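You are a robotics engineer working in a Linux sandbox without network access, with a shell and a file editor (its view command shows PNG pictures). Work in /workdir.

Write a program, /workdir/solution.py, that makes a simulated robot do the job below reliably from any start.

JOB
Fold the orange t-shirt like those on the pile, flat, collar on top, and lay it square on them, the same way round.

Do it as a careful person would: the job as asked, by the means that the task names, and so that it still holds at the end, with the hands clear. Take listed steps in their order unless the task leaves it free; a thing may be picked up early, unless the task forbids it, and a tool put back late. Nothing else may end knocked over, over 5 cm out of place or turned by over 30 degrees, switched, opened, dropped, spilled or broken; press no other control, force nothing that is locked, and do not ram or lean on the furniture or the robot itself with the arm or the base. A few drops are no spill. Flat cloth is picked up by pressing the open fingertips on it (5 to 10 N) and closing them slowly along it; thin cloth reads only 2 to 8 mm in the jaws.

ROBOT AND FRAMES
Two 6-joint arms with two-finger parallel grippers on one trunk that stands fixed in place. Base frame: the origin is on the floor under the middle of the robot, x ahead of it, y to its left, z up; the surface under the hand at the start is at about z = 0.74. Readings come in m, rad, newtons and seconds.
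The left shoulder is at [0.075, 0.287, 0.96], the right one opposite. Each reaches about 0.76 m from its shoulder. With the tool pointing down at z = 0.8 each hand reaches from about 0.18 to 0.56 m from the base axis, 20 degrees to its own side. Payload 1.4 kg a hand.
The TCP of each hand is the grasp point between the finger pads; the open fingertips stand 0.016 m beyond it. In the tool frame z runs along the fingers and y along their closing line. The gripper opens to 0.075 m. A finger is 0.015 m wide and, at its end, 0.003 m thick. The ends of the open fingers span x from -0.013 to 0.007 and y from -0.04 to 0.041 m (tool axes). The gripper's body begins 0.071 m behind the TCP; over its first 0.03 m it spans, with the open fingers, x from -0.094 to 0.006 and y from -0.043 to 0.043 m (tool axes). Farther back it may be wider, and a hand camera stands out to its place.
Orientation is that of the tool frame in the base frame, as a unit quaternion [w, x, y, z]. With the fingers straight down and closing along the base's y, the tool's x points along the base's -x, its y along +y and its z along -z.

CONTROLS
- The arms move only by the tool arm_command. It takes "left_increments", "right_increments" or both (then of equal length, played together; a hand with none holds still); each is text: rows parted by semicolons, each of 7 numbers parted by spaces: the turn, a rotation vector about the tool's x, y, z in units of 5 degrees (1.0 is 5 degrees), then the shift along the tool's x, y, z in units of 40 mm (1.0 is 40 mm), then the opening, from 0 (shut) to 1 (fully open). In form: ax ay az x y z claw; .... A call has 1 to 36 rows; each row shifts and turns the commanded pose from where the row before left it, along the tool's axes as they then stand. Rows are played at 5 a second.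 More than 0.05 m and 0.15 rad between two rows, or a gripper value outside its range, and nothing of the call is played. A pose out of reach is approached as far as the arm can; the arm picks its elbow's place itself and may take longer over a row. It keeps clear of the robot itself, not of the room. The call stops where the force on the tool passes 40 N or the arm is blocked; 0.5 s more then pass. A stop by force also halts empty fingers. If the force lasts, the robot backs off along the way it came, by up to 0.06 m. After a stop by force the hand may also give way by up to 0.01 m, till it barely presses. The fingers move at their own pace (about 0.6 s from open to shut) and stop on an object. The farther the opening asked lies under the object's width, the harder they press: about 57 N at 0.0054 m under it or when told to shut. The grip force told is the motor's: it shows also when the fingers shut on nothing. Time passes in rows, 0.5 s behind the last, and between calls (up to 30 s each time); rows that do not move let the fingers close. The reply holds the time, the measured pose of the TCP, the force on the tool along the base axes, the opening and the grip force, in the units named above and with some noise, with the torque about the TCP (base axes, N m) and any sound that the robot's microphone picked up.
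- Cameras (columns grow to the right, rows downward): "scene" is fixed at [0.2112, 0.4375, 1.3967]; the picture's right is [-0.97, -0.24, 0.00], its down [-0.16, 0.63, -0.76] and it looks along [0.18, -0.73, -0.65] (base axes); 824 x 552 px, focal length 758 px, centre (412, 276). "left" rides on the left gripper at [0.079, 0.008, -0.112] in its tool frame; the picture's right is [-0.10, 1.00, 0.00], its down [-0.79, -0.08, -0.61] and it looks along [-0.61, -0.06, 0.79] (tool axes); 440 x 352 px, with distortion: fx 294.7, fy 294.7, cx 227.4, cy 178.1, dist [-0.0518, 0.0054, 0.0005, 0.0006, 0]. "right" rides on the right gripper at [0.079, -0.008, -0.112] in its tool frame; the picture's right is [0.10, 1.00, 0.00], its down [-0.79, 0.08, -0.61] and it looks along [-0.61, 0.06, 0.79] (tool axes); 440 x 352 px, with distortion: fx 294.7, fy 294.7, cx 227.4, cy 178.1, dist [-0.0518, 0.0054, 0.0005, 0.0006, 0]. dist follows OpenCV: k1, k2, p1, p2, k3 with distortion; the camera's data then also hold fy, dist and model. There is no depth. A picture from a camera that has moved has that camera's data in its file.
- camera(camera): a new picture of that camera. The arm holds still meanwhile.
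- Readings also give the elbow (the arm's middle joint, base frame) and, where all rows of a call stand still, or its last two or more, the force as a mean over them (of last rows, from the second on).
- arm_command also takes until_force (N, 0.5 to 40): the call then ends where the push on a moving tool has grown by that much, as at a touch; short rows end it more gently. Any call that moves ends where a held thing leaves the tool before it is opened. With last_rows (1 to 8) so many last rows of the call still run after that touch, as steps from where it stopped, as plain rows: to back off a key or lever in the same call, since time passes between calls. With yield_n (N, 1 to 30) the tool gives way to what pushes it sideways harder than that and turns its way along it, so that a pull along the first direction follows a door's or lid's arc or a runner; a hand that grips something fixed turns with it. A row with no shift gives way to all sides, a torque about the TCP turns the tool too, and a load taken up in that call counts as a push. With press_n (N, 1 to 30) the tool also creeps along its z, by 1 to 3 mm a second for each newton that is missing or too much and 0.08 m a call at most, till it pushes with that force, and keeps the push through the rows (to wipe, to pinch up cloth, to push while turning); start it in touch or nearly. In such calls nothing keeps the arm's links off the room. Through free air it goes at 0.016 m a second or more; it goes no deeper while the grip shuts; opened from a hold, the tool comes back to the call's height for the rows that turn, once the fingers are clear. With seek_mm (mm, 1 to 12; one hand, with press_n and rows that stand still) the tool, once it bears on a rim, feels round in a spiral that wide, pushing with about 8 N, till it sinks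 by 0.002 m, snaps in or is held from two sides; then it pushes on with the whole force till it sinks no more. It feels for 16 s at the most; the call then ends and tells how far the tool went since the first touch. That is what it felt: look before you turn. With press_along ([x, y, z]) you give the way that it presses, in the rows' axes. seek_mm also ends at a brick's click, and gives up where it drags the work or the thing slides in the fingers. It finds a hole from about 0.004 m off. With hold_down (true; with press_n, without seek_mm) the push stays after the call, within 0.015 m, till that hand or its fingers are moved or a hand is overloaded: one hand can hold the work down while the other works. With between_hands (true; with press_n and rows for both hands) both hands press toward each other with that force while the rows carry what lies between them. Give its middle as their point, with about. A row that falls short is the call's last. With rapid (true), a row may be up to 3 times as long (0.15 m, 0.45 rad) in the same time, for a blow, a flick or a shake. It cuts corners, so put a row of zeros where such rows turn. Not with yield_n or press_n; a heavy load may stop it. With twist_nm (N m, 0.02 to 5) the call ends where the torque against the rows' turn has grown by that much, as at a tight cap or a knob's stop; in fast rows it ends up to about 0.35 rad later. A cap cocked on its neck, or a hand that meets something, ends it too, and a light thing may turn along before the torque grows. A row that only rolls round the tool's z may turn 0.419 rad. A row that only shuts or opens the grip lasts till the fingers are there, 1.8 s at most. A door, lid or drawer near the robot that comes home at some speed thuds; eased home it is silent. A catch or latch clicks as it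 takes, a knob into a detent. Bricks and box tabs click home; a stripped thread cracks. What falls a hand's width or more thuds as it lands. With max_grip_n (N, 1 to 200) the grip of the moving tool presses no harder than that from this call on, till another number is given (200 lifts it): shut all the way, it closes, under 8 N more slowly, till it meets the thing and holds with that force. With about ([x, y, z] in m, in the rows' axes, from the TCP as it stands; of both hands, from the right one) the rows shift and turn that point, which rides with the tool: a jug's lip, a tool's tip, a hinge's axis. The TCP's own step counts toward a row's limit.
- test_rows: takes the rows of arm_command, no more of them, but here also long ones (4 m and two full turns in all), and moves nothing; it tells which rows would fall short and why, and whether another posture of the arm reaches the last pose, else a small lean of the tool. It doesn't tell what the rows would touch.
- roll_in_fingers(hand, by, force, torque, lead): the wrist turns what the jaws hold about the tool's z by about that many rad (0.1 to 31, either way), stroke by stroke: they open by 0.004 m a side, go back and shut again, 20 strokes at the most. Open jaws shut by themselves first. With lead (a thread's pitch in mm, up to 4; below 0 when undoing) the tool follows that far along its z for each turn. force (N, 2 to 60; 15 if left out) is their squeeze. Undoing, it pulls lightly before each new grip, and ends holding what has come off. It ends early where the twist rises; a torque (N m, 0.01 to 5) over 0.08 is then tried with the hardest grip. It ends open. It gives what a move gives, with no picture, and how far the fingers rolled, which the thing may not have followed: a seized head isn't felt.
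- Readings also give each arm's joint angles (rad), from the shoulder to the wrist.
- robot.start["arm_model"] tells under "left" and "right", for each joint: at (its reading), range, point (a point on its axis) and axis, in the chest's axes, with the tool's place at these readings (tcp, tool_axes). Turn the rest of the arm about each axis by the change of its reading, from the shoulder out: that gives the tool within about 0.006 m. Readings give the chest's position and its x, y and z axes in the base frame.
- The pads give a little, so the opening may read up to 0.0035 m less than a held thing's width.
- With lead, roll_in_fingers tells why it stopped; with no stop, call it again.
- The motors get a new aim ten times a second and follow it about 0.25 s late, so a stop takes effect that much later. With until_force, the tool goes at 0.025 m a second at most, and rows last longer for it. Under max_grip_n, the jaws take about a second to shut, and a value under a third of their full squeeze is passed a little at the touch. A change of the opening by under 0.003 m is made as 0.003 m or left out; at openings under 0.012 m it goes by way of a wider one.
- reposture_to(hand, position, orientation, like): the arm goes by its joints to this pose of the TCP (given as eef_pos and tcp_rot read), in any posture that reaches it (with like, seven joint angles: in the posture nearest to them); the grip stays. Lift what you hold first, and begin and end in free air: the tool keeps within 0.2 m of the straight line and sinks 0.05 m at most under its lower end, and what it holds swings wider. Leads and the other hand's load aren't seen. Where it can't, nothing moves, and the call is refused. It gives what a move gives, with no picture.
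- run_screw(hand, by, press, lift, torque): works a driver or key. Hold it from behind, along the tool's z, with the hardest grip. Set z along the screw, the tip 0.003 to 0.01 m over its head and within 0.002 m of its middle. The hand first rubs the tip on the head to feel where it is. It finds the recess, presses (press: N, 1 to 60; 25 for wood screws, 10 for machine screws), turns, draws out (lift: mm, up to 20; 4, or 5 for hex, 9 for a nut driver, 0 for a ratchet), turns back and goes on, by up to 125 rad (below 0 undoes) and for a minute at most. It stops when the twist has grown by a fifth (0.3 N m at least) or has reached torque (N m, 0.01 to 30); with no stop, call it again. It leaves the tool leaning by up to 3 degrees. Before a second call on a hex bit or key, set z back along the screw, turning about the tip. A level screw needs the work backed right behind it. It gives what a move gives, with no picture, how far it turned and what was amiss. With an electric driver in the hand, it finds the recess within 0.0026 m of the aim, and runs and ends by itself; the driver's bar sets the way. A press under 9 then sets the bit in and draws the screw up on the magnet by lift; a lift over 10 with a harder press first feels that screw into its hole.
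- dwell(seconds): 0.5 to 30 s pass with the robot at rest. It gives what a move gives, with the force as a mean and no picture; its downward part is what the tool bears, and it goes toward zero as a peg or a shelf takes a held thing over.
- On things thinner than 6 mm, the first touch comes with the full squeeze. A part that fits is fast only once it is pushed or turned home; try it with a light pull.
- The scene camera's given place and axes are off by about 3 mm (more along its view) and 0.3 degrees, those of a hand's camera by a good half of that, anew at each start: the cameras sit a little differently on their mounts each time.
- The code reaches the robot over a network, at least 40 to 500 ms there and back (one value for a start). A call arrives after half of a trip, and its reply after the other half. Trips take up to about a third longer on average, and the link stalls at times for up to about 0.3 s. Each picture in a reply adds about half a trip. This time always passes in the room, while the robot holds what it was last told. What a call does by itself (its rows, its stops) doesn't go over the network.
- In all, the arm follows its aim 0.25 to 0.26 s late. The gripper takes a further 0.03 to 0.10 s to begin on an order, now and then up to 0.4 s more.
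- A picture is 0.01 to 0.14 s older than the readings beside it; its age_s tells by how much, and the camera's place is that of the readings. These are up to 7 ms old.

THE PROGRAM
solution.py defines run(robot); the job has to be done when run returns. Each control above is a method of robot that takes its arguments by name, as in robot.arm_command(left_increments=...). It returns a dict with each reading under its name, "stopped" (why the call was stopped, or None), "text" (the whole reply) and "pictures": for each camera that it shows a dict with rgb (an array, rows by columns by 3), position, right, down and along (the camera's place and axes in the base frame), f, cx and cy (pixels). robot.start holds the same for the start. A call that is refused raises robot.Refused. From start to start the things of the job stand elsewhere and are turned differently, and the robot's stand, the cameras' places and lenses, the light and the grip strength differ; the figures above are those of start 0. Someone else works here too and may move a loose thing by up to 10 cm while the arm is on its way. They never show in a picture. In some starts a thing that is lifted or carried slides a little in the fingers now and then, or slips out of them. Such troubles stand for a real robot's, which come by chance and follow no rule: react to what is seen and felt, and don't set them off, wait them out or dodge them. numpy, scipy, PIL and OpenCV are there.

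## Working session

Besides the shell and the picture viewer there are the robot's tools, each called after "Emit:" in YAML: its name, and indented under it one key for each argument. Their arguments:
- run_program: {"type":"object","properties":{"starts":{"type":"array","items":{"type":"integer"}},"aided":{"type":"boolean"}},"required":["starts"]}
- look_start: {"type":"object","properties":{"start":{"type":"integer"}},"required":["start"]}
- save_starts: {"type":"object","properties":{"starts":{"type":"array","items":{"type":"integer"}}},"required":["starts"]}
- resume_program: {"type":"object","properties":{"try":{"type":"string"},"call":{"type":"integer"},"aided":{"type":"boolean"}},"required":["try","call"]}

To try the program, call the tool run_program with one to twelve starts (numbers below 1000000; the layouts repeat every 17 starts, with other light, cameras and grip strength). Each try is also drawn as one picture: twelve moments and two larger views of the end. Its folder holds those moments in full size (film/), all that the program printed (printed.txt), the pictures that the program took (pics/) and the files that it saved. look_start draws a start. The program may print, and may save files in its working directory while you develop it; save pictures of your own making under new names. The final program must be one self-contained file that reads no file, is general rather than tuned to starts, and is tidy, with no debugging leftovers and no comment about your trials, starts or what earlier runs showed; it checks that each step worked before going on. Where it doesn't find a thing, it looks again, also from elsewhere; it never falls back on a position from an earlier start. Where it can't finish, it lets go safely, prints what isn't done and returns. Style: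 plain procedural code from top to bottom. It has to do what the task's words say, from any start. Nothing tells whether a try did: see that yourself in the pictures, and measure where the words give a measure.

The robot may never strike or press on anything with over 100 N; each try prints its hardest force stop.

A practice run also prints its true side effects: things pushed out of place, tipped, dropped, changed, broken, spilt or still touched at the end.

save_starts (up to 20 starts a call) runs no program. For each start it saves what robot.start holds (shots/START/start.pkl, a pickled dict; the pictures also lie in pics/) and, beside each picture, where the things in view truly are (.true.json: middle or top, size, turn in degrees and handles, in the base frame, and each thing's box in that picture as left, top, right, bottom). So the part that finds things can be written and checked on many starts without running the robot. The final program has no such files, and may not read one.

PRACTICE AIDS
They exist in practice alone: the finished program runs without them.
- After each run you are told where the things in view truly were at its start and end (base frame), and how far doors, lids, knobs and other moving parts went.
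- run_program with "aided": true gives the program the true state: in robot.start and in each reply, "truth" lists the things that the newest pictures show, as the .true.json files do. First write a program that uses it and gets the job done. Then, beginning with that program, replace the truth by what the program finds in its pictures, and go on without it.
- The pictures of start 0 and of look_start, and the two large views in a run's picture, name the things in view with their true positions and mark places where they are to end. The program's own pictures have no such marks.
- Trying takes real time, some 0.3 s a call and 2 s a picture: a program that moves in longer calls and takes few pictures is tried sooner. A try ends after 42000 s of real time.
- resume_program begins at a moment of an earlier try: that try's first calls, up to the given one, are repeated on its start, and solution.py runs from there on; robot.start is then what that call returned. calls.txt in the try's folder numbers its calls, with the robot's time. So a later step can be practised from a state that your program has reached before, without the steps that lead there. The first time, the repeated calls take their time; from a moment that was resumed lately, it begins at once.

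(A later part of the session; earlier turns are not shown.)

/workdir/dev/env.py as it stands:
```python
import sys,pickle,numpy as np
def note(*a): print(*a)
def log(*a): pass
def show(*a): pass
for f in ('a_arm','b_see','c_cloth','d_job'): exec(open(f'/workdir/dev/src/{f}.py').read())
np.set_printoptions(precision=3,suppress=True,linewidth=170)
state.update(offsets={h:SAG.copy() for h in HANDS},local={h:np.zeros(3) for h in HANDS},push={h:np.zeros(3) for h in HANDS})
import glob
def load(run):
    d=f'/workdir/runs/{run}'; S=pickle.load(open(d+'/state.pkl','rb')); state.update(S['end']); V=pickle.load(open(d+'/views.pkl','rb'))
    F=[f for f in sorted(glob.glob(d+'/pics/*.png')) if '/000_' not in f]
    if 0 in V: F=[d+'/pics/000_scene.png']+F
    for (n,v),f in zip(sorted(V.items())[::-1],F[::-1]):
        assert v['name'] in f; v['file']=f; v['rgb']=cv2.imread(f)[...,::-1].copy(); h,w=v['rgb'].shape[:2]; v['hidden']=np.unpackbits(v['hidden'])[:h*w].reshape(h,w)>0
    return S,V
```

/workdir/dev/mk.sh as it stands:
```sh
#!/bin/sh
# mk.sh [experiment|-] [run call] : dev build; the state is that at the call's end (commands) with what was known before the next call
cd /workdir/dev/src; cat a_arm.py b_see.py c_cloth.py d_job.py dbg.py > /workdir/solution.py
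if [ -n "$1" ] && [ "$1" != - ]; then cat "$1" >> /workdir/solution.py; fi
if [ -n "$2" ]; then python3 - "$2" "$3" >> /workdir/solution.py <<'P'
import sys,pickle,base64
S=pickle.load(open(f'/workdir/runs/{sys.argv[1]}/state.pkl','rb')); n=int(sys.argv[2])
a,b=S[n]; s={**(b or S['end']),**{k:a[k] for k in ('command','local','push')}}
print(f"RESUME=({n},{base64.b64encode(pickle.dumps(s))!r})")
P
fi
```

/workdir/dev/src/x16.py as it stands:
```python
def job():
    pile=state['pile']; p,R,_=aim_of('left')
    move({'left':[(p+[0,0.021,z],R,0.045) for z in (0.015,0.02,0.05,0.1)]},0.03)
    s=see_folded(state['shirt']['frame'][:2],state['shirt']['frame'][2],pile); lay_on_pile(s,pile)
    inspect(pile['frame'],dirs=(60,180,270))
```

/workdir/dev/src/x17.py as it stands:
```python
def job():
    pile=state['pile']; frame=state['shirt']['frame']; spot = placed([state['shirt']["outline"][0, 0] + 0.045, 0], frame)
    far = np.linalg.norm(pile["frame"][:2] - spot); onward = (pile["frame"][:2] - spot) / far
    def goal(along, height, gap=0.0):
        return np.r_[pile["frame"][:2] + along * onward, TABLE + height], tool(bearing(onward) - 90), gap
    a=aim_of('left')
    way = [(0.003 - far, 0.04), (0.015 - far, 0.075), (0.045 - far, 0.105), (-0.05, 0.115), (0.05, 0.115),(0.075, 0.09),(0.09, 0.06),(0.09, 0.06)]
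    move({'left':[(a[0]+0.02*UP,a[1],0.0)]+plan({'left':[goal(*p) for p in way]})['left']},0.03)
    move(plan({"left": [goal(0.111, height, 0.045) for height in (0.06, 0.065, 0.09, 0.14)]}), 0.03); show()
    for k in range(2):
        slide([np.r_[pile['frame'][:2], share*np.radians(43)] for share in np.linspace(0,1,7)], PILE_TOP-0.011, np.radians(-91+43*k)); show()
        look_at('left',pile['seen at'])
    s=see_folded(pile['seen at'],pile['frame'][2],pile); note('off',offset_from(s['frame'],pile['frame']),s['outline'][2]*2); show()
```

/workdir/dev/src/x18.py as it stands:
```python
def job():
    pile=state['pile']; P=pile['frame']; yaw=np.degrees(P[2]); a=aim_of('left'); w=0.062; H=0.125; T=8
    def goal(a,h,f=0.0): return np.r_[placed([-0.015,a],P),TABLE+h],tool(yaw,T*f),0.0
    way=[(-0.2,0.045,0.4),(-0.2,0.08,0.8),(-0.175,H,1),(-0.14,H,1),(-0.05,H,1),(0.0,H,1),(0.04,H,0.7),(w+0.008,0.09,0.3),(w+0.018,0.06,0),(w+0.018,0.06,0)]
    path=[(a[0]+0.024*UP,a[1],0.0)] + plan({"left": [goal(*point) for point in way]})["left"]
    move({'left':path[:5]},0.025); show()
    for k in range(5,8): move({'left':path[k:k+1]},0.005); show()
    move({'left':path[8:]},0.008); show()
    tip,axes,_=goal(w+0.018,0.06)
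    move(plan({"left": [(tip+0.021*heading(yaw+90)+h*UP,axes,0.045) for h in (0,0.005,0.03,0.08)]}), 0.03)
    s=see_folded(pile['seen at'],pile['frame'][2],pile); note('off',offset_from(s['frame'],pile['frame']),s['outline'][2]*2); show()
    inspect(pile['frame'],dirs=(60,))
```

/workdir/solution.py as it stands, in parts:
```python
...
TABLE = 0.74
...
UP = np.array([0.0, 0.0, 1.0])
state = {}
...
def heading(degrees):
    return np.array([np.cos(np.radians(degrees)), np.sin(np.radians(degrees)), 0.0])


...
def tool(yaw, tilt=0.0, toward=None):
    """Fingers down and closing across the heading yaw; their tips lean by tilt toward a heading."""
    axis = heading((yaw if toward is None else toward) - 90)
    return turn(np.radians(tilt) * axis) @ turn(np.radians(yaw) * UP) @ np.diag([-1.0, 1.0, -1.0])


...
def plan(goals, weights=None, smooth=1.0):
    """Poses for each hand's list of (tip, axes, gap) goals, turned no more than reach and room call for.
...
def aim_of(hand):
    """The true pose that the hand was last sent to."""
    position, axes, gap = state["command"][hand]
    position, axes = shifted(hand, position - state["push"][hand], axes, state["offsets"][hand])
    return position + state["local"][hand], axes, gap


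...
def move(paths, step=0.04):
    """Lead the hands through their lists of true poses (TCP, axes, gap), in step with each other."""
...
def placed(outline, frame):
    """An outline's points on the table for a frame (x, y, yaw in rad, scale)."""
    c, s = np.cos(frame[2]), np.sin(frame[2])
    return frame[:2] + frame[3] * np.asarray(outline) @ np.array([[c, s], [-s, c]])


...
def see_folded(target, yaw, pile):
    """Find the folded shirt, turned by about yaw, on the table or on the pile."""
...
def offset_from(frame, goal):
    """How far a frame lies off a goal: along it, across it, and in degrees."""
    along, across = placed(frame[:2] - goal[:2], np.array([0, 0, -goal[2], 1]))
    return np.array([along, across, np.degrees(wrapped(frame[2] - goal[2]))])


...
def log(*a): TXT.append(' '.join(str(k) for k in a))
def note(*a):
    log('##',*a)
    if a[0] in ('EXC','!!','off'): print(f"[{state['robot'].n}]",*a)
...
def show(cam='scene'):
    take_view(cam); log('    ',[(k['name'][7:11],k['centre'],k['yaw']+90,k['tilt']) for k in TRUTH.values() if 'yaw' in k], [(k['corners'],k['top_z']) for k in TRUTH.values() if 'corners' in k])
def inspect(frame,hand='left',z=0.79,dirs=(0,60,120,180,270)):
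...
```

```bash
cd /workdir/runs; ls 030_start2 031_start2; grep -n "pinch " 030_start2/log.txt 030_start14/log.txt 031_start14/log.txt | head -12; grep -n "pinch<\|touch\|settle" 030_start2/log.txt | head -8; cd ../dev/old; grep -n "def pinch" -A22 c_cloth.py | head -60; head -c 1500 x3.py
```

```text
030_start2:
calls.txt
film
film.png
log.pkl
log.txt
pics
printed.txt
solution.py
state.pkl
views.pkl

031_start2:
calls.txt
film
film.png
log.pkl
log.txt
pics
printed.txt
solution.py
state.pkl
views.pkl
030_start2/log.txt:23:   pinch right [0.192 0.119] change 0 lean -0.0 tilt 10.0
030_start2/log.txt:24:   pinch left [0.552 0.21 ] change 0 lean -0.0 tilt -4.0
030_start2/log.txt:60:   pinch left [ 0.188 -0.158] change 2 lean -0.0 tilt 10.0
030_start2/log.txt:61:   pinch right [ 0.548 -0.252] change 0 lean 0.0 tilt -2.0
030_start2/log.txt:110:   pinch left [0.656 0.069] change -359 lean 0.0 tilt -43.0
030_start2/log.txt:111:   pinch right [ 0.647 -0.091] change -1 lean -0.0 tilt -37.0
030_start14/log.txt:23:   pinch right [0.188 0.018] change -1 lean -0.0 tilt 12.0
030_start14/log.txt:24:   pinch left [0.543 0.133] change 0 lean -0.0 tilt -6.0
030_start14/log.txt:60:   pinch left [ 0.211 -0.162] change 5 lean -0.0 tilt 6.0
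030_start14/log.txt:61:   pinch right [ 0.571 -0.259] change 0 lean 0.0 tilt -7.0
030_start14/log.txt:108:   pinch left [0.659 0.077] change -359 lean 0.0 tilt -42.0
030_start14/log.txt:109:   pinch right [ 0.654 -0.086] change -1 lean -0.0 tilt -40.0
28:[19] settle<fold_side camera {'camera': 'right'} w=28
29:## settle right [-7. -2.] 0.98 131
31:[21] pinch<fold_side t=37.0 w=35 n=3 r tip=[0.197 0.136 0.743] err=[-2. -2.  4.] F=[ 0. -0.  0.] gap=0.042 gf=0
32:   touch right 2.6 0.004
33:[22] pinch<fold_side t=39.4 w=70 n=9 r tip=[0.195 0.122 0.742] err=[-3.  5.  4.] F=[2. 4. 5.] gap=0.0034 gf=16
36:[24] settle<fold_side camera {'camera': 'left'} w=122
37:## settle left [ 19. -10.] 0.93 91
38:[25] pinch<fold_side t=43.8 w=137 n=3 l tip=[0.535 0.241 0.74 ] err=[-4.  0.  3.] F=[-5.  0.  4.] gap=0.042 gf=0
22:def pinch_pose(grasp, height, gap=None):
23-    gap = grasp["gap"] if gap is None else gap
24-    tip = np.r_[grasp["spot"], height] - grasp["across"] * gap / 2
25-    return tcp_for(tip, grasp["axes"], gap), grasp["axes"], gap
26-
27-
28-def over(grasps, height=0.07):
29-    paths = plan({hand: [(tip_of(pinch_pose(grasp, TABLE + height)), grasp["axes"], grasp["gap"])] for hand, grasp in grasps.items()})
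30-    return {hand: path[0] for hand, path in paths.items()}
31-
32-
33-def hover(grasp, height=0.026):
34-    return [pinch_pose(grasp, TABLE + height)] * 2
35-
36-
37-def make_up_lag(hand):
38-    state["push"][hand] = state["command"][hand][0] - read_pose(hand)[0]
39-
40-
41-def settle(hand, outline, height=CLOTH, spread=0.02):
42-    """Hovering over an edge, see where the hand really is, and make up for what it trails its command."""
43-    view = take_view(hand)
44-    edges = edges_of(view, orange(view["rgb"]), 3)
--
52:def pinch(grasps, press=0.005):
53-    """Press the open fingertips on the table, and shut them with the inner one staying where it is."""
54-    feeling = dict(grasps)
55-    move({hand: [pinch_pose(grasp, TABLE + z) for z in (0.012, 0.003, -0.004)] for hand, grasp in feeling.items()})
56-    for depth in (0.004, 0.009, 0.014, 0.019):
57-        for hand in list(feeling):
58-            height = tip_of(true_pose(hand))[2] - TABLE
59-            print("   touch", hand, round(height * 1000, 1), depth)
60-            if height + depth > 0.004:
61-                state["local"][hand][2] += 0.001 - height
62-                state["push"][hand][2] = np.clip(state["push"][hand][2], -0.004, 0)
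63-                del feeling[hand]
64-        if not feeling:
65-            break
66-        move({hand: [pinch_pose(grasp, TABLE - depth - 0.005)] for hand, grasp in feeling.items()})
67-    move({hand: [pinch_pose(grasp, TABLE - press, gap) for gap in np.linspace(grasp["gap"], 0, 8)]
68-          for hand, grasp in grasps.items()})
69-    for hand in grasps:
70-        state["push"][hand] = np.zeros(3)
71-
72-
73-def brush_off(tip, axes, onward):
74-    """Goals that let go at tip and stroke the pinched bit of cloth flat on the way out."""
def job():
    for h in HANDS:
        state['local'][h]=np.zeros(3); state['push'][h]=np.zeros(3); state['command'][h]=to_command(h,parked(h))
    frame,shape=state['strip']
    frame=fold_hem(frame,shape); state['frame']=frame
    travel({h:parked(h) for h in HANDS}); views=[take_view('scene')]
    look_at('right',placed([0.36,0],frame)); travel({'right':parked('right')})
```

```bash
cd /workdir/runs; for r in 032 033 034 035 036 037 038 039; do echo == $r $(ls ${r}_start14/pics | tr '\n' ' ' | sed 's/[0-9]*_[a-z]*.json//g'); grep "## off" ${r}_start14/log.txt; done; awk '/^def job/{c++} c>=2' 038_start14/solution.py | grep -v RESUME | cut -c1-220 | head -20;  awk '/^def job/{c++} c>=2' 033_start14/solution.py | grep -v RESUME | cut -c1-220| head -20
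```

```text
== 032 142_scene.png 144_scene.png 146_scene.png 148_scene.png 150_scene.png 152_scene.png 154_scene.png 156_scene.png 158_scene.png
== 033 144_scene.png 146_scene.png 148_scene.png 150_scene.png 152_scene.png 154_scene.png 156_scene.png 158_scene.png 160_scene.png 163_left.png 164_scene.png
## off [ 0.01   0.004 -4.332] [0.225 0.221]
== 034 146_left.png 147_scene.png 150_left.png 154_left.png 157_left.png 160_left.png
## off [0.013 0.008 2.379] [0.224 0.209]
== 035 144_left.png 152_left.png 153_scene.png 155_left.png 163_scene.png 165_scene.png 167_scene.png 169_scene.png 171_scene.png 175_left.png 176_scene.png 183_left.png 184_scene.png 191_left.png 192_scene.png 199_left.png 200_scene.png 207_left.png 208_scene.png 215_left.png 216_scene.png 223_left.png 224_scene.png 231_left.png 232_scene.png
## off False [-0.044 -0.059 80.708]
## off False [0.007 0.003 3.09 ]
## off True [  0.003  -0.    -82.322]
## off True [ 0.003 -0.005 16.667]
## off True [ 0.003 -0.004 16.535]
## off True [ 0.002 -0.003 16.534]
## off True [ 0.002 -0.003 16.653]
## off True [ 0.002 -0.002 16.166]
## off True [ 0.002 -0.002 15.466]
== 036 165_scene.png 171_scene.png 173_left.png 179_scene.png 181_left.png 183_left.png 184_scene.png
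## off [-0.003  0.    22.633] [0.211 0.217]
== 037 144_left.png 152_left.png 160_left.png 167_scene.png 169_scene.png 171_scene.png 173_scene.png 176_left.png 177_scene.png 180_left.png
## off [ 0.022 -0.002 -0.363]
## off [ 0.019 -0.002 -1.217]
## off [ 0.025 -0.004  7.884] [0.229 0.22 ]
== 038 144_left.png 151_scene.png 153_scene.png 155_scene.png 157_scene.png 160_left.png 161_scene.png 164_left.png
## off [0.027 0.003 8.809] [0.225 0.214]
== 039 143_scene.png 145_scene.png 147_scene.png 149_scene.png 151_scene.png 154_left.png 155_scene.png 158_left.png
## off [-0.001 -0.006 -2.324] [0.214 0.218]
def job(): trial(0.015,5,0.12,25,pieces=True)
def job():
    pile=state['pile']; yaw=np.degrees(pile['frame'][2])
    def goal(across, height, gap=0.0):
        return np.r_[placed([-0.005, across], pile["frame"]), TABLE + height], tool(yaw), gap
    a=aim_of('left'); move({'left':[(a[0]+0.024*UP,a[1],0.0)]})
    for ps in [[(-0.2, 0.05),(-0.205, 0.09)], [(-0.2, 0.125)],[(-0.18, 0.15)], [(-0.14, 0.16)], [(-0.08, 0.16)], [(-0.03, 0.16)], [(0.02,0.155)],[(0.055, 0.13)],[(0.076,0.09),(0.088,0.06),(0.088,0.06)]]:
        move(plan({'left':[goal(*p) for p in ps]}),0.03); show(); print(ps,[(k['name'][7:11],k['centre'],k['yaw']+90) for k in TRUTH.values() if 'yaw' in k])
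    move(plan({"left": [goal(0.109, height+0.041, 0.045) for height in (0.019, 0.024, 0.05, 0.1)]}), 0.03)
    s=see_folded(pile['seen at'],pile['frame'][2],pile); note('off',offset_from(s['frame'],pile['frame']),s['outline'][2]*2); show()
```

```bash
cd /workdir/dev; cat crop.py; R=../runs; python3 crop.py /tmp/a.png 4 380 $R/039_start14/pics/{143,145,147,149,151,155}_scene.png $R/039_start14/pics/{154,158}_left.png $R/038_start14/pics/{151,155,161}_scene.png $R/038_start14/pics/164_left.png
```

```text
import sys,cv2,numpy as np,os
# crop.py out cols size files... : square crops round the orange
out,cols,S=sys.argv[1],int(sys.argv[2]),int(sys.argv[3]); ims=[]
for f in sys.argv[4:]:
    im=cv2.imread(f); b,g,r=np.moveaxis(cv2.GaussianBlur(im,(0,0),1)+4.0,-1,0); m=((r-g>0.2*(r+g))&(r>1.8*b)).astype('u1')
    n,l,st,_=cv2.connectedComponentsWithStats(m)
    if n>1:
        big=[k for k in range(1,n) if st[k,4]>0.25*st[1:,4].max()]; ys,xs=np.nonzero(np.isin(l,big)); c=np.array([xs.min()+xs.max(),ys.min()+ys.max()])/2; h=max(np.ptp(xs),np.ptp(ys))*0.65+10
    else: c=np.array(im.shape[1::-1])/2; h=max(c)
    k=S/2/h; im=cv2.warpAffine(im,np.array([[k,0,S/2-k*c[0]],[0,k,S/2-k*c[1]]]),(S,S),flags=cv2.INTER_CUBIC)
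    cv2.putText(im,f.split('/')[-3][:12]+' '+os.path.basename(f)[:-4],(4,16),0,0.5,(0,255,255),1,cv2.LINE_AA); ims.append(im)
rows=[np.hstack(ims[i:i+cols]) for i in range(0,len(ims),cols)]; W=max(r.shape[1] for r in rows)
cv2.imwrite(out,np.vstack([np.pad(r,((0,0),(0,W-r.shape[1]),(0,0))) for r in rows]))
```

View /tmp/a.png

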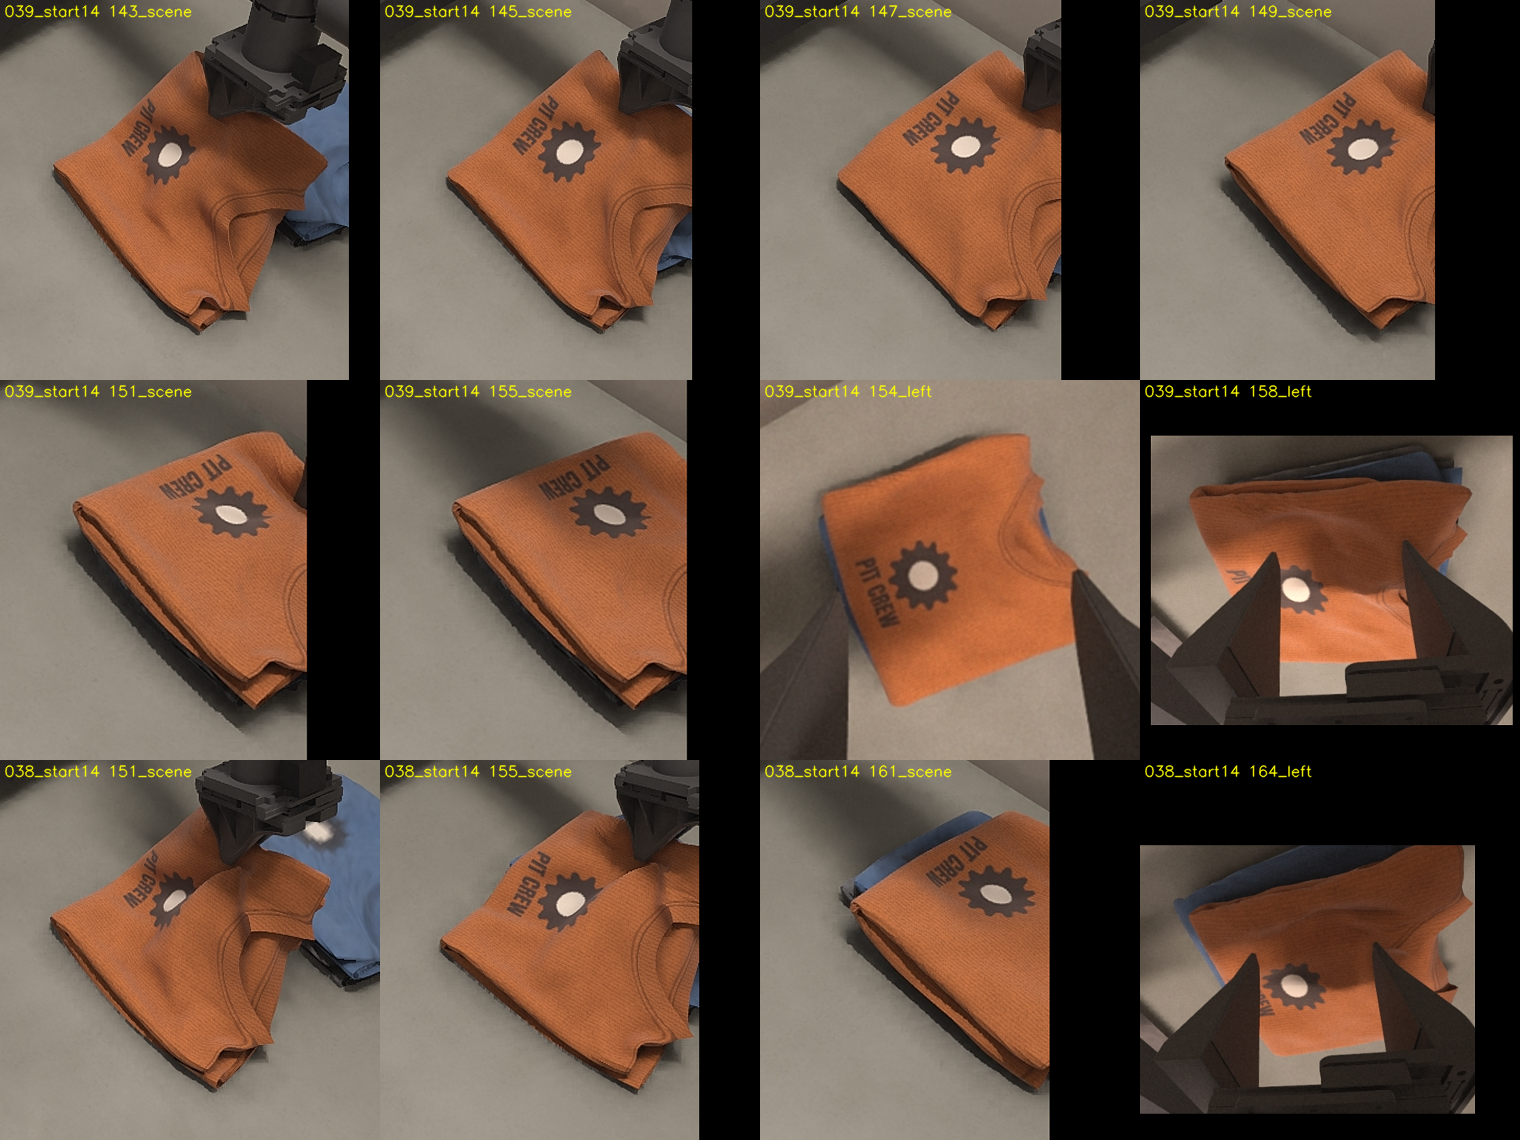

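```bash
cd /workdir/runs; tail -22 039_start14/log.txt | cut -c1-330 | grep -v "travel\|look"; python3 - <<'E'
import pickle
L=pickle.load(open('/workdir/runs/039_start14/log.pkl','rb'))
for n,t,r,c in L:
    if n==154: print(r.get('truth'))
E
grep -n "def trial" -A22 038_start14/solution.py | cut -c1-240
```

```text
[112]  t=254.8 w=105 n=18 l tip=[0.441 0.305 0.861] err=[ 1.  2. -7.] F=[-3. -1. -1.] gap=0.0085 gf=33
[113] show camera {'camera': 'scene'} w=109
     [('blue', [0.461, 0.351, 0.771], -9.0, 0), ('grey', [0.462, 0.345, 0.75], -10.0, 0)] [([[0.559, 0.164, 0.754], [0.545, 0.325, 0.862], [0.374, 0.357, 0.859], [0.336, 0.183, 0.752]], 0.902)]
[114]  t=258.3 w=136 n=10 l tip=[0.448 0.352 0.861] err=[ 0.  1. -7.] F=[-4. -1. -1.] gap=0.0085 gf=32
[115] show camera {'camera': 'scene'} w=140
     [('blue', [0.461, 0.351, 0.771], -9.0, 0), ('grey', [0.462, 0.345, 0.75], -10.0, 0)] [([[0.564, 0.199, 0.746], [0.551, 0.37, 0.859], [0.378, 0.401, 0.854], [0.339, 0.217, 0.753]], 0.902)]
[116]  t=261.3 w=167 n=8 l tip=[0.455 0.389 0.86 ] err=[ 1. -0. -9.] F=[-4. -1. -0.] gap=0.0085 gf=32
[117] show camera {'camera': 'scene'} w=173
     [('blue', [0.461, 0.351, 0.771], -9.0, 0), ('grey', [0.462, 0.345, 0.75], -10.0, 0)] [([[0.545, 0.207, 0.787], [0.558, 0.405, 0.852], [0.386, 0.439, 0.853], [0.337, 0.246, 0.787]], 0.899)]
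[118]  t=265.1 w=208 n=11 l tip=[0.461 0.424 0.797] err=[ 1. -4. -8.] F=[-3. -2.  1.] gap=0.0085 gf=32
[119] show camera {'camera': 'scene'} w=213
     [('blue', [0.461, 0.351, 0.771], -9.0, 0), ('grey', [0.462, 0.345, 0.75], -10.0, 0)] [([[0.56, 0.224, 0.783], [0.579, 0.421, 0.813], [0.389, 0.469, 0.793], [0.336, 0.263, 0.788]], 0.831)]
[120]  t=267.5 w=232 n=5 l tip=[0.468 0.449 0.869] err=[  5.   1. -16.] F=[ 0.  0. -1.] gap=0.0455 gf=0
## fit folded [0.47  0.342] -11.4 [-0.02  0.01 -0.  ] 0.91
## off [-0.001 -0.006 -2.324] [0.214 0.218]
[123] show camera {'camera': 'scene'} w=236
     [('blue', [0.461, 0.351, 0.771], -9.0, 0), ('grey', [0.462, 0.345, 0.75], -10.0, 0)] [([[0.56, 0.223, 0.782], [0.582, 0.42, 0.809], [0.385, 0.47, 0.784], [0.337, 0.26, 0.798]], 0.825)]
[126] inspect camera {'camera': 'left'} w=240
1088:def trial(d,ang,H,T,bite=0.042,pieces=False):
1089-    pile=state['pile']; p,R,_=aim_of('left'); P=pile['frame']; yaw=np.degrees(P[2])
1090-    move({'left':[(p+[0,0.021,z],R,0.045) for z in (0.015,0.02,0.05,0.1)]},0.03)
1091-    s=see_folded(state['shirt']['frame'][:2],state['shirt']['frame'][2],pile)
1092-    t=np.tan(np.radians(ang))
1093-    frame=s['frame']; w=s['outline'][1,1]-bite; spot=placed([d,w],frame)
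1094-    grasp = plan_pinches({"left": (spot, np.degrees(frame[2]) - 90)}, 0.07)["left"]
1095-    def goal(a,h,f=0.0): return np.r_[placed([d-0.005+t*(a-w),a],P),TABLE+h],tool(yaw,T*f),0.0
1096-    travel(poses_for({"left": goal_over(grasp, 0.11)})); move({"left": hover(grasp, 0.05)}); pinch({"left": grasp})
1097-    way=[(-0.2,0.045,0.4),(-0.2,0.08,0.8),(-0.175,H,1),(-0.11,H,1),(-0.05,H,1),(0.035,H,0.7),(w+0.008,0.09,0.3),(w+0.018,0.06,0),(w+0.018,0.06,0)]
1098-    path=[pinch_pose(grasp, TABLE + 0.015, 0.0)] + plan({"left": [goal(*point) for point in way]})["left"]
1099-    for a,b in (((0,4),(4,5),(5,6),(6,10)) if pieces else ((0,10),)):
1100-        move({'left':path[a:b]},0.03); show()
1101-    tip,axes,_=goal(w+0.018,0.06)
1102-    move(plan({"left": [(tip+0.021*heading(yaw+90)+h*UP,axes,0.045) for h in (0,0.005,0.03,0.08)]}), 0.03)
1103-    s=see_folded(pile['seen at'],pile['frame'][2],pile); note('off',offset_from(s['frame'],pile['frame']),s['outline'][2]*2); show()
1104-    inspect(pile['frame'],dirs=(60,))
1105-def job(): trial(0.015,5,0.12,25,pieces=True)
1106-RESUME=(109,b'gASVTwYAAAAAAAB9lCiMB29mZnNldHOUfZQojARsZWZ0lIwWbnVtcHkuX2NvcmUubXVsdGlhcnJheZSMDF9yZWNvbnN0cnVjdJSTlIwFbnVtcHmUjAduZGFycmF5lJOUSwCFlEMBYpSHlFKUKEsBSwaFlGgHjAVkdHlwZZSTlIwCZjiUiYiHlFKUKEsDjAE8lE5OTkr/////Sv////9LAHSUYolDM
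```

```bash
cd /workdir/runs; for r in 030_start14 030_start4 030_start10 030_start8 031_start14 031_start4 031_start13 031_start2; do echo == $r; grep -A0 "## fit \(strip\|folded\)" $r/log.txt | head -4 | cut -c1-150; grep -B1 "## fit folded" $r/log.txt | head -1 | cut -c1-100; awk '/fit folded/{f=1} f&&/\(\[\[/{print; exit}' $r/log.txt | sed 's/.*\[(\[\[/[[/'; done
```

```text
== 030_start14
## fit strip [ 0.191 -0.002] -0.5 [-0.003  0.002 -0.004 -0.001 -0.002 -0.003  0.002  0.004 -0.007] 0.99
--
## fit strip [0.215 0.007] -1.5 [-0.001  0.001 -0.003  0.    -0.002 -0.003  0.004  0.004 -0.008] 0.96
[[0.196, -0.179, 0.742], [0.583, -0.273, 0.742], [0.581, 0.251, 0.821], [0.213, 0.153, 0.779]], 0.827)]
== 030_start4
## fit strip [0.241 0.01 ] 0.3 [-0.002 -0.002 -0.004 -0.001  0.    -0.008  0.     0.003 -0.003] 0.96
--
## fit strip [0.217 0.014] -0.2 [ 0.002 -0.003 -0.007  0.     0.    -0.008  0.002  0.002 -0.004] 0.94
--
## forms [0.    0.002 0.016 0.043]
[[0.245, -0.091, 0.753], [0.712, -0.092, 0.749], [0.71, 0.113, 0.75], [0.24, 0.103, 0.744]], 0.778)]
== 030_start10
## fit strip [ 0.243 -0.009] 1.2 [-0.004 -0.002 -0.005 -0.005 -0.004 -0.006  0.003  0.005 -0.008] 1.0
--
## fit strip [ 0.216 -0.005] 0.7 [-0.004 -0.003 -0.006 -0.002 -0.003 -0.006  0.     0.004 -0.005] 0.99
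--
## forms [0.    0.004 0.016 0.042]
[[0.24, -0.182, 0.742], [0.629, -0.268, 0.742], [0.622, 0.246, 0.788], [0.237, 0.154, 0.782]], 0.821)]
== 030_start8
## fit strip [0.18  0.011] -4.0 [-0.008 -0.003 -0.    -0.003 -0.003 -0.007  0.005  0.002 -0.006] 0.98
--
## fit strip [0.215 0.018] -5.6 [-0.006 -0.003 -0.001 -0.006 -0.004 -0.005  0.006  0.002 -0.008] 0.99
--
## forms [0.    0.003 0.02  0.043]
[[0.559, -0.272, 0.742], [0.581, 0.25, 0.803], [0.198, 0.16, 0.763], [0.175, -0.163, 0.742]], 0.82)]
== 031_start14
## fit strip [0.189 0.002] -1.8 [-0.003  0.003  0.    -0.002 -0.003 -0.005  0.003  0.004 -0.007] 0.99
--
## fit strip [0.188 0.003] -2.2 [-0.003  0.004  0.002 -0.001 -0.004 -0.006  0.003  0.004 -0.007] 0.99
--
## forms [0.    0.    0.012 0.043]
[[0.575, -0.281, 0.742], [0.589, 0.246, 0.82], [0.216, 0.157, 0.777], [0.19, -0.174, 0.742]], 0.825)]
== 031_start4
## fit strip [0.24  0.006] 0.8 [-0.001  0.004 -0.003  0.     0.002 -0.007  0.003  0.001 -0.004] 0.98
--
## fit strip [0.222 0.012] -0.1 [ 0.001  0.002 -0.004  0.002  0.003 -0.01   0.003  0.001 -0.004] 0.97
--
## forms [0.002 0.002 0.013 0.044]
[[0.247, -0.172, 0.742], [0.632, -0.259, 0.742], [0.714, 0.121, 0.749], [0.244, 0.108, 0.749]], 0.763)]
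== 031_start13
## fit strip [ 0.239 -0.008] 0.4 [ 0.003 -0.001 -0.009 -0.002 -0.002 -0.011 -0.002  0.008 -0.005] 1.0
--
## fit strip [ 0.22  -0.007] 0.7 [ 0.004 -0.003 -0.01  -0.001  0.    -0.012 -0.001  0.006 -0.004] 1.0
--
## forms [0.    0.    0.014 0.044]
[[0.247, -0.19, 0.742], [0.636, -0.275, 0.742], [0.628, 0.239, 0.786], [0.244, 0.152, 0.776]], 0.819)]
== 031_start2
[[0.169, -0.214, 0.742], [0.555, -0.313, 0.742], [0.56, 0.236, 0.742], [0.177, 0.144, 0.743]], 0.748)]
```

```bash
cd /workdir/runs; for r in 030_start14 030_start4 030_start10 030_start8 031_start14 031_start4 031_start13; do echo == $r $(grep -n "end = " $r/solution.py | cut -c1-80); python3 - $r <<'E'
import sys,re
t=open(f'/workdir/runs/{sys.argv[1]}/log.txt').read().split('\n')
i=next((k for k,l in enumerate(t) if l.startswith('## fit folded')),None)
if i:
    j=max(k for k in range(i) if t[k].startswith('## fit strip'))
    print(t[j][:120]); print(t[i]); print(next(l[l.index('[([['):] for l in t[i:] if '[([[' in l))
    print([l[l.index('tip='):l.index('err')] for l in t[j:i] if 'fold_in_half' in l and 'tip=' in l][-6:-2])
    print([l.split(']')[0][1:] for l in t[j:i] if 'camera' in l])
E
done
```

```text
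== 030_start14 98: bend = root + UPPER_ARM 002_start1 003_start9 004_start7 005_start7 006_start13 006_start7 006_start9 007_start15 008_start15 009_start15 010_start15 011_start15 012_start15 013_start15 014_start15 015_start15 016_start15 017_start15 018_start15 019_start15 020_start15 021_start15 022_start15 023_start15 024_start15 025_start15 026_start15 027_start15 028_start0 028_start1 028_start10 028_start13 028_start14 028_start16 028_start2 028_start3 028_start4 028_start5 028_start6 028_start8 029_start10 029_start13 029_start14 029_start2 029_start4 029_start8 030_start10 030_start13 030_start14 030_start2 030_start4 030_start8 031_start13 031_start14 031_start2 031_start4 031_start6 031_start9 032_start14 033_start14 034_start14 035_start14 036_start14 037_start14 038_start14 039_start14 ways[0] 838: start, end = held["left"][0], 0.02
== 030_start4 98: bend = root + UPPER_ARM 002_start1 003_start9 004_start7 005_start7 006_start13 006_start7 006_start9 007_start15 008_start15 009_start15 010_start15 011_start15 012_start15 013_start15 014_start15 015_start15 016_start15 017_start15 018_start15 019_start15 020_start15 021_start15 022_start15 023_start15 024_start15 025_start15 026_start15 027_start15 028_start0 028_start1 028_start10 028_start13 028_start14 028_start16 028_start2 028_start3 028_start4 028_start5 028_start6 028_start8 029_start10 029_start13 029_start14 029_start2 029_start4 029_start8 030_start10 030_start13 030_start14 030_start2 030_start4 030_start8 031_start13 031_start14 031_start2 031_start4 031_start6 031_start9 032_start14 033_start14 034_start14 035_start14 036_start14 037_start14 038_start14 039_start14 ways[0] 838: start, end = held["left"][0], 0.02
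## fit strip [0.217 0.014] -0.2 [ 0.002 -0.003 -0.007  0.     0.    -0.008  0.002  0.002 -0.004] 0.94
## fit folded [0.333 0.013] 1.0 [-0.002  0.011 -0.002] 0.81
[([[0.234, -0.091, 0.751], [0.447, -0.094, 0.748], [0.442, 0.117, 0.75], [0.225, 0.114, 0.771]], 0.783)]
['tip=[0.669 0.087 0.749] ', 'tip=[ 0.676 -0.063  0.754] ', 'tip=[0.241 0.097 0.761] ', 'tip=[ 0.24  -0.071  0.764] ']
['69', '72', '73', '81', '84']
== 030_start10 98: bend = root + UPPER_ARM 002_start1 003_start9 004_start7 005_start7 006_start13 006_start7 006_start9 007_start15 008_start15 009_start15 010_start15 011_start15 012_start15 013_start15 014_start15 015_start15 016_start15 017_start15 018_start15 019_start15 020_start15 021_start15 022_start15 023_start15 024_start15 025_start15 026_start15 027_start15 028_start0 028_start1 028_start10 028_start13 028_start14 028_start16 028_start2 028_start3 028_start4 028_start5 028_start6 028_start8 029_start10 029_start13 029_start14 029_start2 029_start4 029_start8 030_start10 030_start13 030_start14 030_start2 030_start4 030_start8 031_start13 031_start14 031_start2 031_start4 031_start6 031_start9 032_start14 033_start14 034_start14 035_start14 036_start14 037_start14 038_start14 039_start14 ways[0] 838: start, end = held["left"][0], 0.02
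## fit strip [ 0.216 -0.005] 0.7 [-0.004 -0.003 -0.006 -0.002 -0.003 -0.006  0.     0.004 -0.005] 0.99
## fit folded [ 0.329 -0.013] 1.2 [-0.005  0.018 -0.   ] 0.85
[([[0.22, -0.115, 0.764], [0.433, -0.111, 0.755], [0.434, 0.095, 0.748], [0.216, 0.1, 0.753]], 0.776)]
['tip=[0.654 0.08  0.742] ', 'tip=[ 0.657 -0.09   0.739] ', 'tip=[0.227 0.085 0.762] ', 'tip=[ 0.233 -0.111  0.767] ']
['71', '74', '75', '83', '86']
== 030_start8 98: bend = root + UPPER_ARM 002_start1 003_start9 004_start7 005_start7 006_start13 006_start7 006_start9 007_start15 008_start15 009_start15 010_start15 011_start15 012_start15 013_start15 014_start15 015_start15 016_start15 017_start15 018_start15 019_start15 020_start15 021_start15 022_start15 023_start15 024_start15 025_start15 026_start15 027_start15 028_start0 028_start1 028_start10 028_start13 028_start14 028_start16 028_start2 028_start3 028_start4 028_start5 028_start6 028_start8 029_start10 029_start13 029_start14 029_start2 029_start4 029_start8 030_start10 030_start13 030_start14 030_start2 030_start4 030_start8 031_start13 031_start14 031_start2 031_start4 031_start6 031_start9 032_start14 033_start14 034_start14 035_start14 036_start14 037_start14 038_start14 039_start14 ways[0] 838: start, end = held["left"][0], 0.02
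## fit strip [0.215 0.018] -5.6 [-0.006 -0.003 -0.001 -0.006 -0.004 -0.005  0.006  0.002 -0.008] 0.99
## fit folded [0.325 0.013] -5.1 [-0.002  0.01  -0.003] 0.89
[([[0.424, -0.094, 0.764], [0.448, 0.109, 0.75], [0.217, 0.119, 0.76], [0.207, -0.082, 0.752]], 0.778)]
['tip=[0.671 0.058 0.75 ] ', 'tip=[ 0.645 -0.106  0.739] ', 'tip=[0.246 0.103 0.76 ] ', 'tip=[ 0.226 -0.078  0.764] ']
['70', '73', '74', '83', '86']
== 031_start14 98: bend = root + UPPER_ARM 002_start1 003_start9 004_start7 005_start7 006_start13 006_start7 006_start9 007_start15 008_start15 009_start15 010_start15 011_start15 012_start15 013_start15 014_start15 015_start15 016_start15 017_start15 018_start15 019_start15 020_start15 021_start15 022_start15 023_start15 024_start15 025_start15 026_start15 027_start15 028_start0 028_start1 028_start10 028_start13 028_start14 028_start16 028_start2 028_start3 028_start4 028_start5 028_start6 028_start8 029_start10 029_start13 029_start14 029_start2 029_start4 029_start8 030_start10 030_start13 030_start14 030_start2 030_start4 030_start8 031_start13 031_start14 031_start2 031_start4 031_start6 031_start9 032_start14 033_start14 034_start14 035_start14 036_start14 037_start14 038_start14 039_start14 ways[0] 848: start, end = held["left"][0], 0.046
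## fit strip [0.188 0.003] -2.2 [-0.003  0.004  0.002 -0.001 -0.004 -0.006  0.003  0.004 -0.007] 0.99
## fit folded [0.318 0.01 ] -2.2 [-0.004  0.013  0.001] 0.84
[([[0.426, -0.099, 0.747], [0.431, 0.116, 0.757], [0.204, 0.111, 0.745], [0.197, -0.09, 0.745]], 0.774)]
['tip=[0.647 0.079 0.741] ', 'tip=[ 0.628 -0.085  0.737] ', 'tip=[0.241 0.114 0.754] ', 'tip=[ 0.224 -0.082  0.767] ']
['78', '81', '82', '90', '93']
== 031_start4 98: bend = root + UPPER_ARM 002_start1 003_start9 004_start7 005_start7 006_start13 006_start7 006_start9 007_start15 008_start15 009_start15 010_start15 011_start15 012_start15 013_start15 014_start15 015_start15 016_start15 017_start15 018_start15 019_start15 020_start15 021_start15 022_start15 023_start15 024_start15 025_start15 026_start15 027_start15 028_start0 028_start1 028_start10 028_start13 028_start14 028_start16 028_start2 028_start3 028_start4 028_start5 028_start6 028_start8 029_start10 029_start13 029_start14 029_start2 029_start4 029_start8 030_start10 030_start13 030_start14 030_start2 030_start4 030_start8 031_start13 031_start14 031_start2 031_start4 031_start6 031_start9 032_start14 033_start14 034_start14 035_start14 036_start14 037_start14 038_start14 039_start14 ways[0] 848: start, end = held["left"][0], 0.046
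## fit strip [0.222 0.012] -0.1 [ 0.001  0.002 -0.004  0.002  0.003 -0.01   0.003  0.001 -0.004] 0.97
## fit folded [0.352 0.014] 1.0 [-0.004  0.016 -0.001] 0.84
[([[0.237, -0.093, 0.745], [0.462, -0.096, 0.759], [0.459, 0.12, 0.76], [0.239, 0.11, 0.744]], 0.776)]
['tip=[0.673 0.088 0.749] ', 'tip=[ 0.678 -0.062  0.755] ', 'tip=[0.262 0.094 0.761] ', 'tip=[ 0.267 -0.066  0.768] ']
['70', '73', '74', '83', '86']
== 031_start13 98: bend = root + UPPER_ARM 002_start1 003_start9 004_start7 005_start7 006_start13 006_start7 006_start9 007_start15 008_start15 009_start15 010_start15 011_start15 012_start15 013_start15 014_start15 015_start15 016_start15 017_start15 018_start15 019_start15 020_start15 021_start15 022_start15 023_start15 024_start15 025_start15 026_start15 027_start15 028_start0 028_start1 028_start10 028_start13 028_start14 028_start16 028_start2 028_start3 028_start4 028_start5 028_start6 028_start8 029_start10 029_start13 029_start14 029_start2 029_start4 029_start8 030_start10 030_start13 030_start14 030_start2 030_start4 030_start8 031_start13 031_start14 031_start2 031_start4 031_start6 031_start9 032_start14 033_start14 034_start14 035_start14 036_start14 037_start14 038_start14 039_start14 ways[0] 848: start, end = held["left"][0], 0.046
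## fit strip [ 0.22  -0.007] 0.7 [ 0.004 -0.003 -0.01  -0.001  0.    -0.012 -0.001  0.006 -0.004] 1.0
## fit folded [ 0.343 -0.008] 0.8 [-0.002  0.009 -0.004] 0.89
[([[0.237, -0.112, 0.746], [0.458, -0.112, 0.755], [0.459, 0.093, 0.75], [0.234, 0.103, 0.743]], 0.777)]
['tip=[0.669 0.07  0.747] ', 'tip=[ 0.673 -0.077  0.745] ', 'tip=[0.255 0.074 0.763] ', 'tip=[ 0.261 -0.089  0.761] ']
['71', '74', '75', '84', '87']
```

```bash
cd /workdir/dev; python3 ov.py /tmp/a.png 4 380 031_start14:90:0.755 031_start4:83:0.755 031_start13:84:0.755 030_start8:83:0.755 031_start14:93:0.755 031_start4:86:0.755 031_start13:87:0.755 030_start4:81:0.755
```

```text
(no output)
```

View /tmp/a.png

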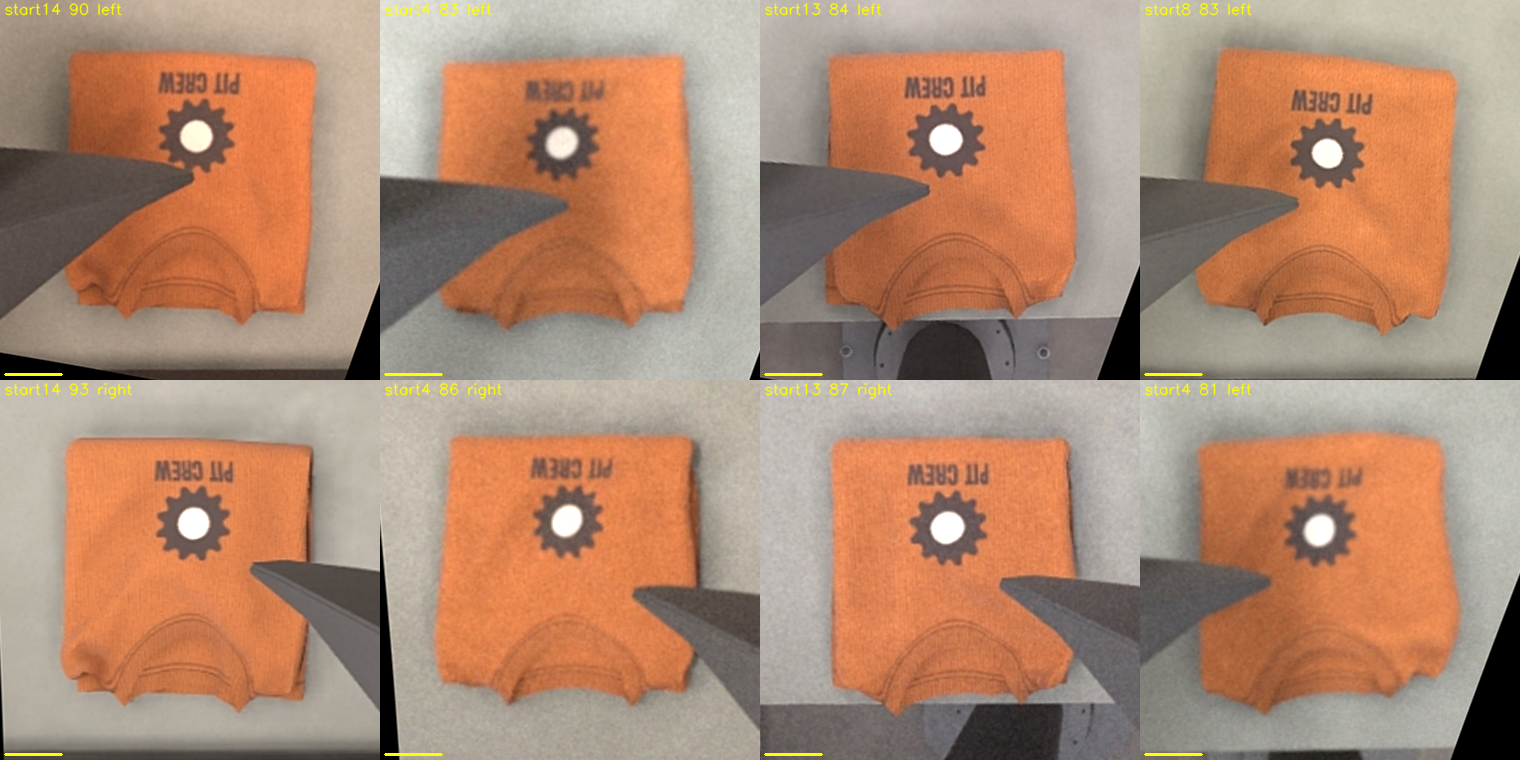

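```bash
cd /workdir/dev; mv src/x16.py src/x17.py src/x18.py old/; cat > src/x19.py <<'E'
def job():
    pile=state['pile']; P=pile['frame']; yaw=np.degrees(P[2]); a=aim_of('left'); w=0.062; H=0.125; T=32
    def goal(a,h,f=0.0): return np.r_[placed([-0.022-0.04*np.sin(np.radians(T*f)),a],P),TABLE+h],tool(yaw,T*f),0.0
    way=[(-0.2,0.045,0.4),(-0.2,0.08,0.8),(-0.175,H,1),(-0.14,H,1),(-0.05,H,1),(0.0,H,1),(0.035,H,0.8),(w+0.004,0.09,0.4),(w+0.018,0.06,0),(w+0.018,0.06,0)]
    path=[(a[0]+0.024*UP,a[1],0.0)] + plan({"left": [goal(*point) for point in way]})["left"]
    move({'left':path[:4]},0.02); show(); show('left')
    move({'left':path[4:5]},0.01); show()
    for k in range(5,7): move({'left':path[k:k+1]},0.005); show()
    show('left')
    move({'left':path[7:]},0.006); show()
    tip,axes,_=goal(w+0.018,0.06)
    move(plan({"left": [(tip+0.021*heading(yaw+90)+h*UP,axes,0.045) for h in (0,0.005,0.03,0.08)]}), 0.03)
    s=see_folded(pile['seen at'],pile['frame'][2],pile); note('off',offset_from(s['frame'],pile['frame']),s['outline'][2]*2); show()
    inspect(pile['frame'],dirs=(60,))
E
./mk.sh x19.py 031_start14 109; grep -c . ../solution.py; head -3 ../runs/039_start14/calls.txt | cut -c1-200; grep -n "^ *1\(39\|40\|41\|42\)\b" ../runs/039_start14/calls.txt | cut -c1-160; grep -n "^\[10[5-9]\]" ../runs/031_start14/log.txt | cut -c1-120
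```

```text
881
1 1.7 s arm_command
2 4.9 s arm_command
3 5.3 s camera
174:[105] look_at<find_pile<lay_on_pile camera {'camera': 'left'} w=1592
181:[106] travel<draw_on_pile<attempt t=241.3 w=1595 n=14 l tip=[0.421 0.193 0.845] err=[-0.  4. -6.] F=[-1.  1.  1.] ga
182:[107] draw_on_pile<attempt<lay_on_pile t=242.8 w=1595 n=3 l tip=[0.422 0.192 0.788] err=[ 1.  3. -4.] F=[ 0. -1.  1.
183:[108] pinch<draw_on_pile<attempt t=244.2 w=1602 n=3 l tip=[0.417 0.189 0.744] err=[-4.  4.  2.] F=[ 0.  4. 16.] gap=
185:[109] pinch<draw_on_pile<attempt t=246.9 w=1633 n=9 l tip=[0.411 0.161 0.744] err=[-4.  9.  6.] F=[ 3.  3. 24.] gap=
```

Emit:
resume_program:
  try: "031_start14"
  call: 109
  aided: true

```text
start 14: the program ran to its end; ended at 283 s after 19 calls; force stops 0; side effects: none; picture: runs/040_start14/film.png
truly, at the start (base frame, m): orange t-shirt middle [0.443, -0.125, 0.742], its own corners (two of the hem, then the upper outer ends) [[0.194, -0.322, 0.742], [0.173, 0.043, 0.743], [0.554, 0.157, 0.743], [0.585, -0.391, 0.743]], the middle of its top edge [0.667, -0.112, 0.742], 100% lying open; folded blue t-shirt middle [0.461, 0.351, 0.771], turned -99.0 degrees; folded grey t-shirt middle [0.462, 0.345, 0.75], turned -100.0 degrees
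truly, at the end (base frame, m): orange t-shirt middle [0.457, 0.352, 0.796], its own corners (two of the hem, then the upper outer ends) [[0.531, 0.387, 0.784], [0.547, 0.29, 0.783], [0.501, 0.371, 0.81], [0.451, 0.34, 0.787]], the middle of its top edge [0.548, 0.344, 0.783], 26% lying open; folded blue t-shirt middle [0.461, 0.351, 0.771], turned -99.0 degrees; folded grey t-shirt middle [0.462, 0.345, 0.75], turned -100.0 degrees
[124] off [-0.008 -0.    -1.084] [0.21  0.219]
```

```bash
cd /workdir/dev; R=../runs/040_start14/pics; python3 crop.py /tmp/a.png 5 300 $(ls $R/*.png)
```

```text
(no output)
```

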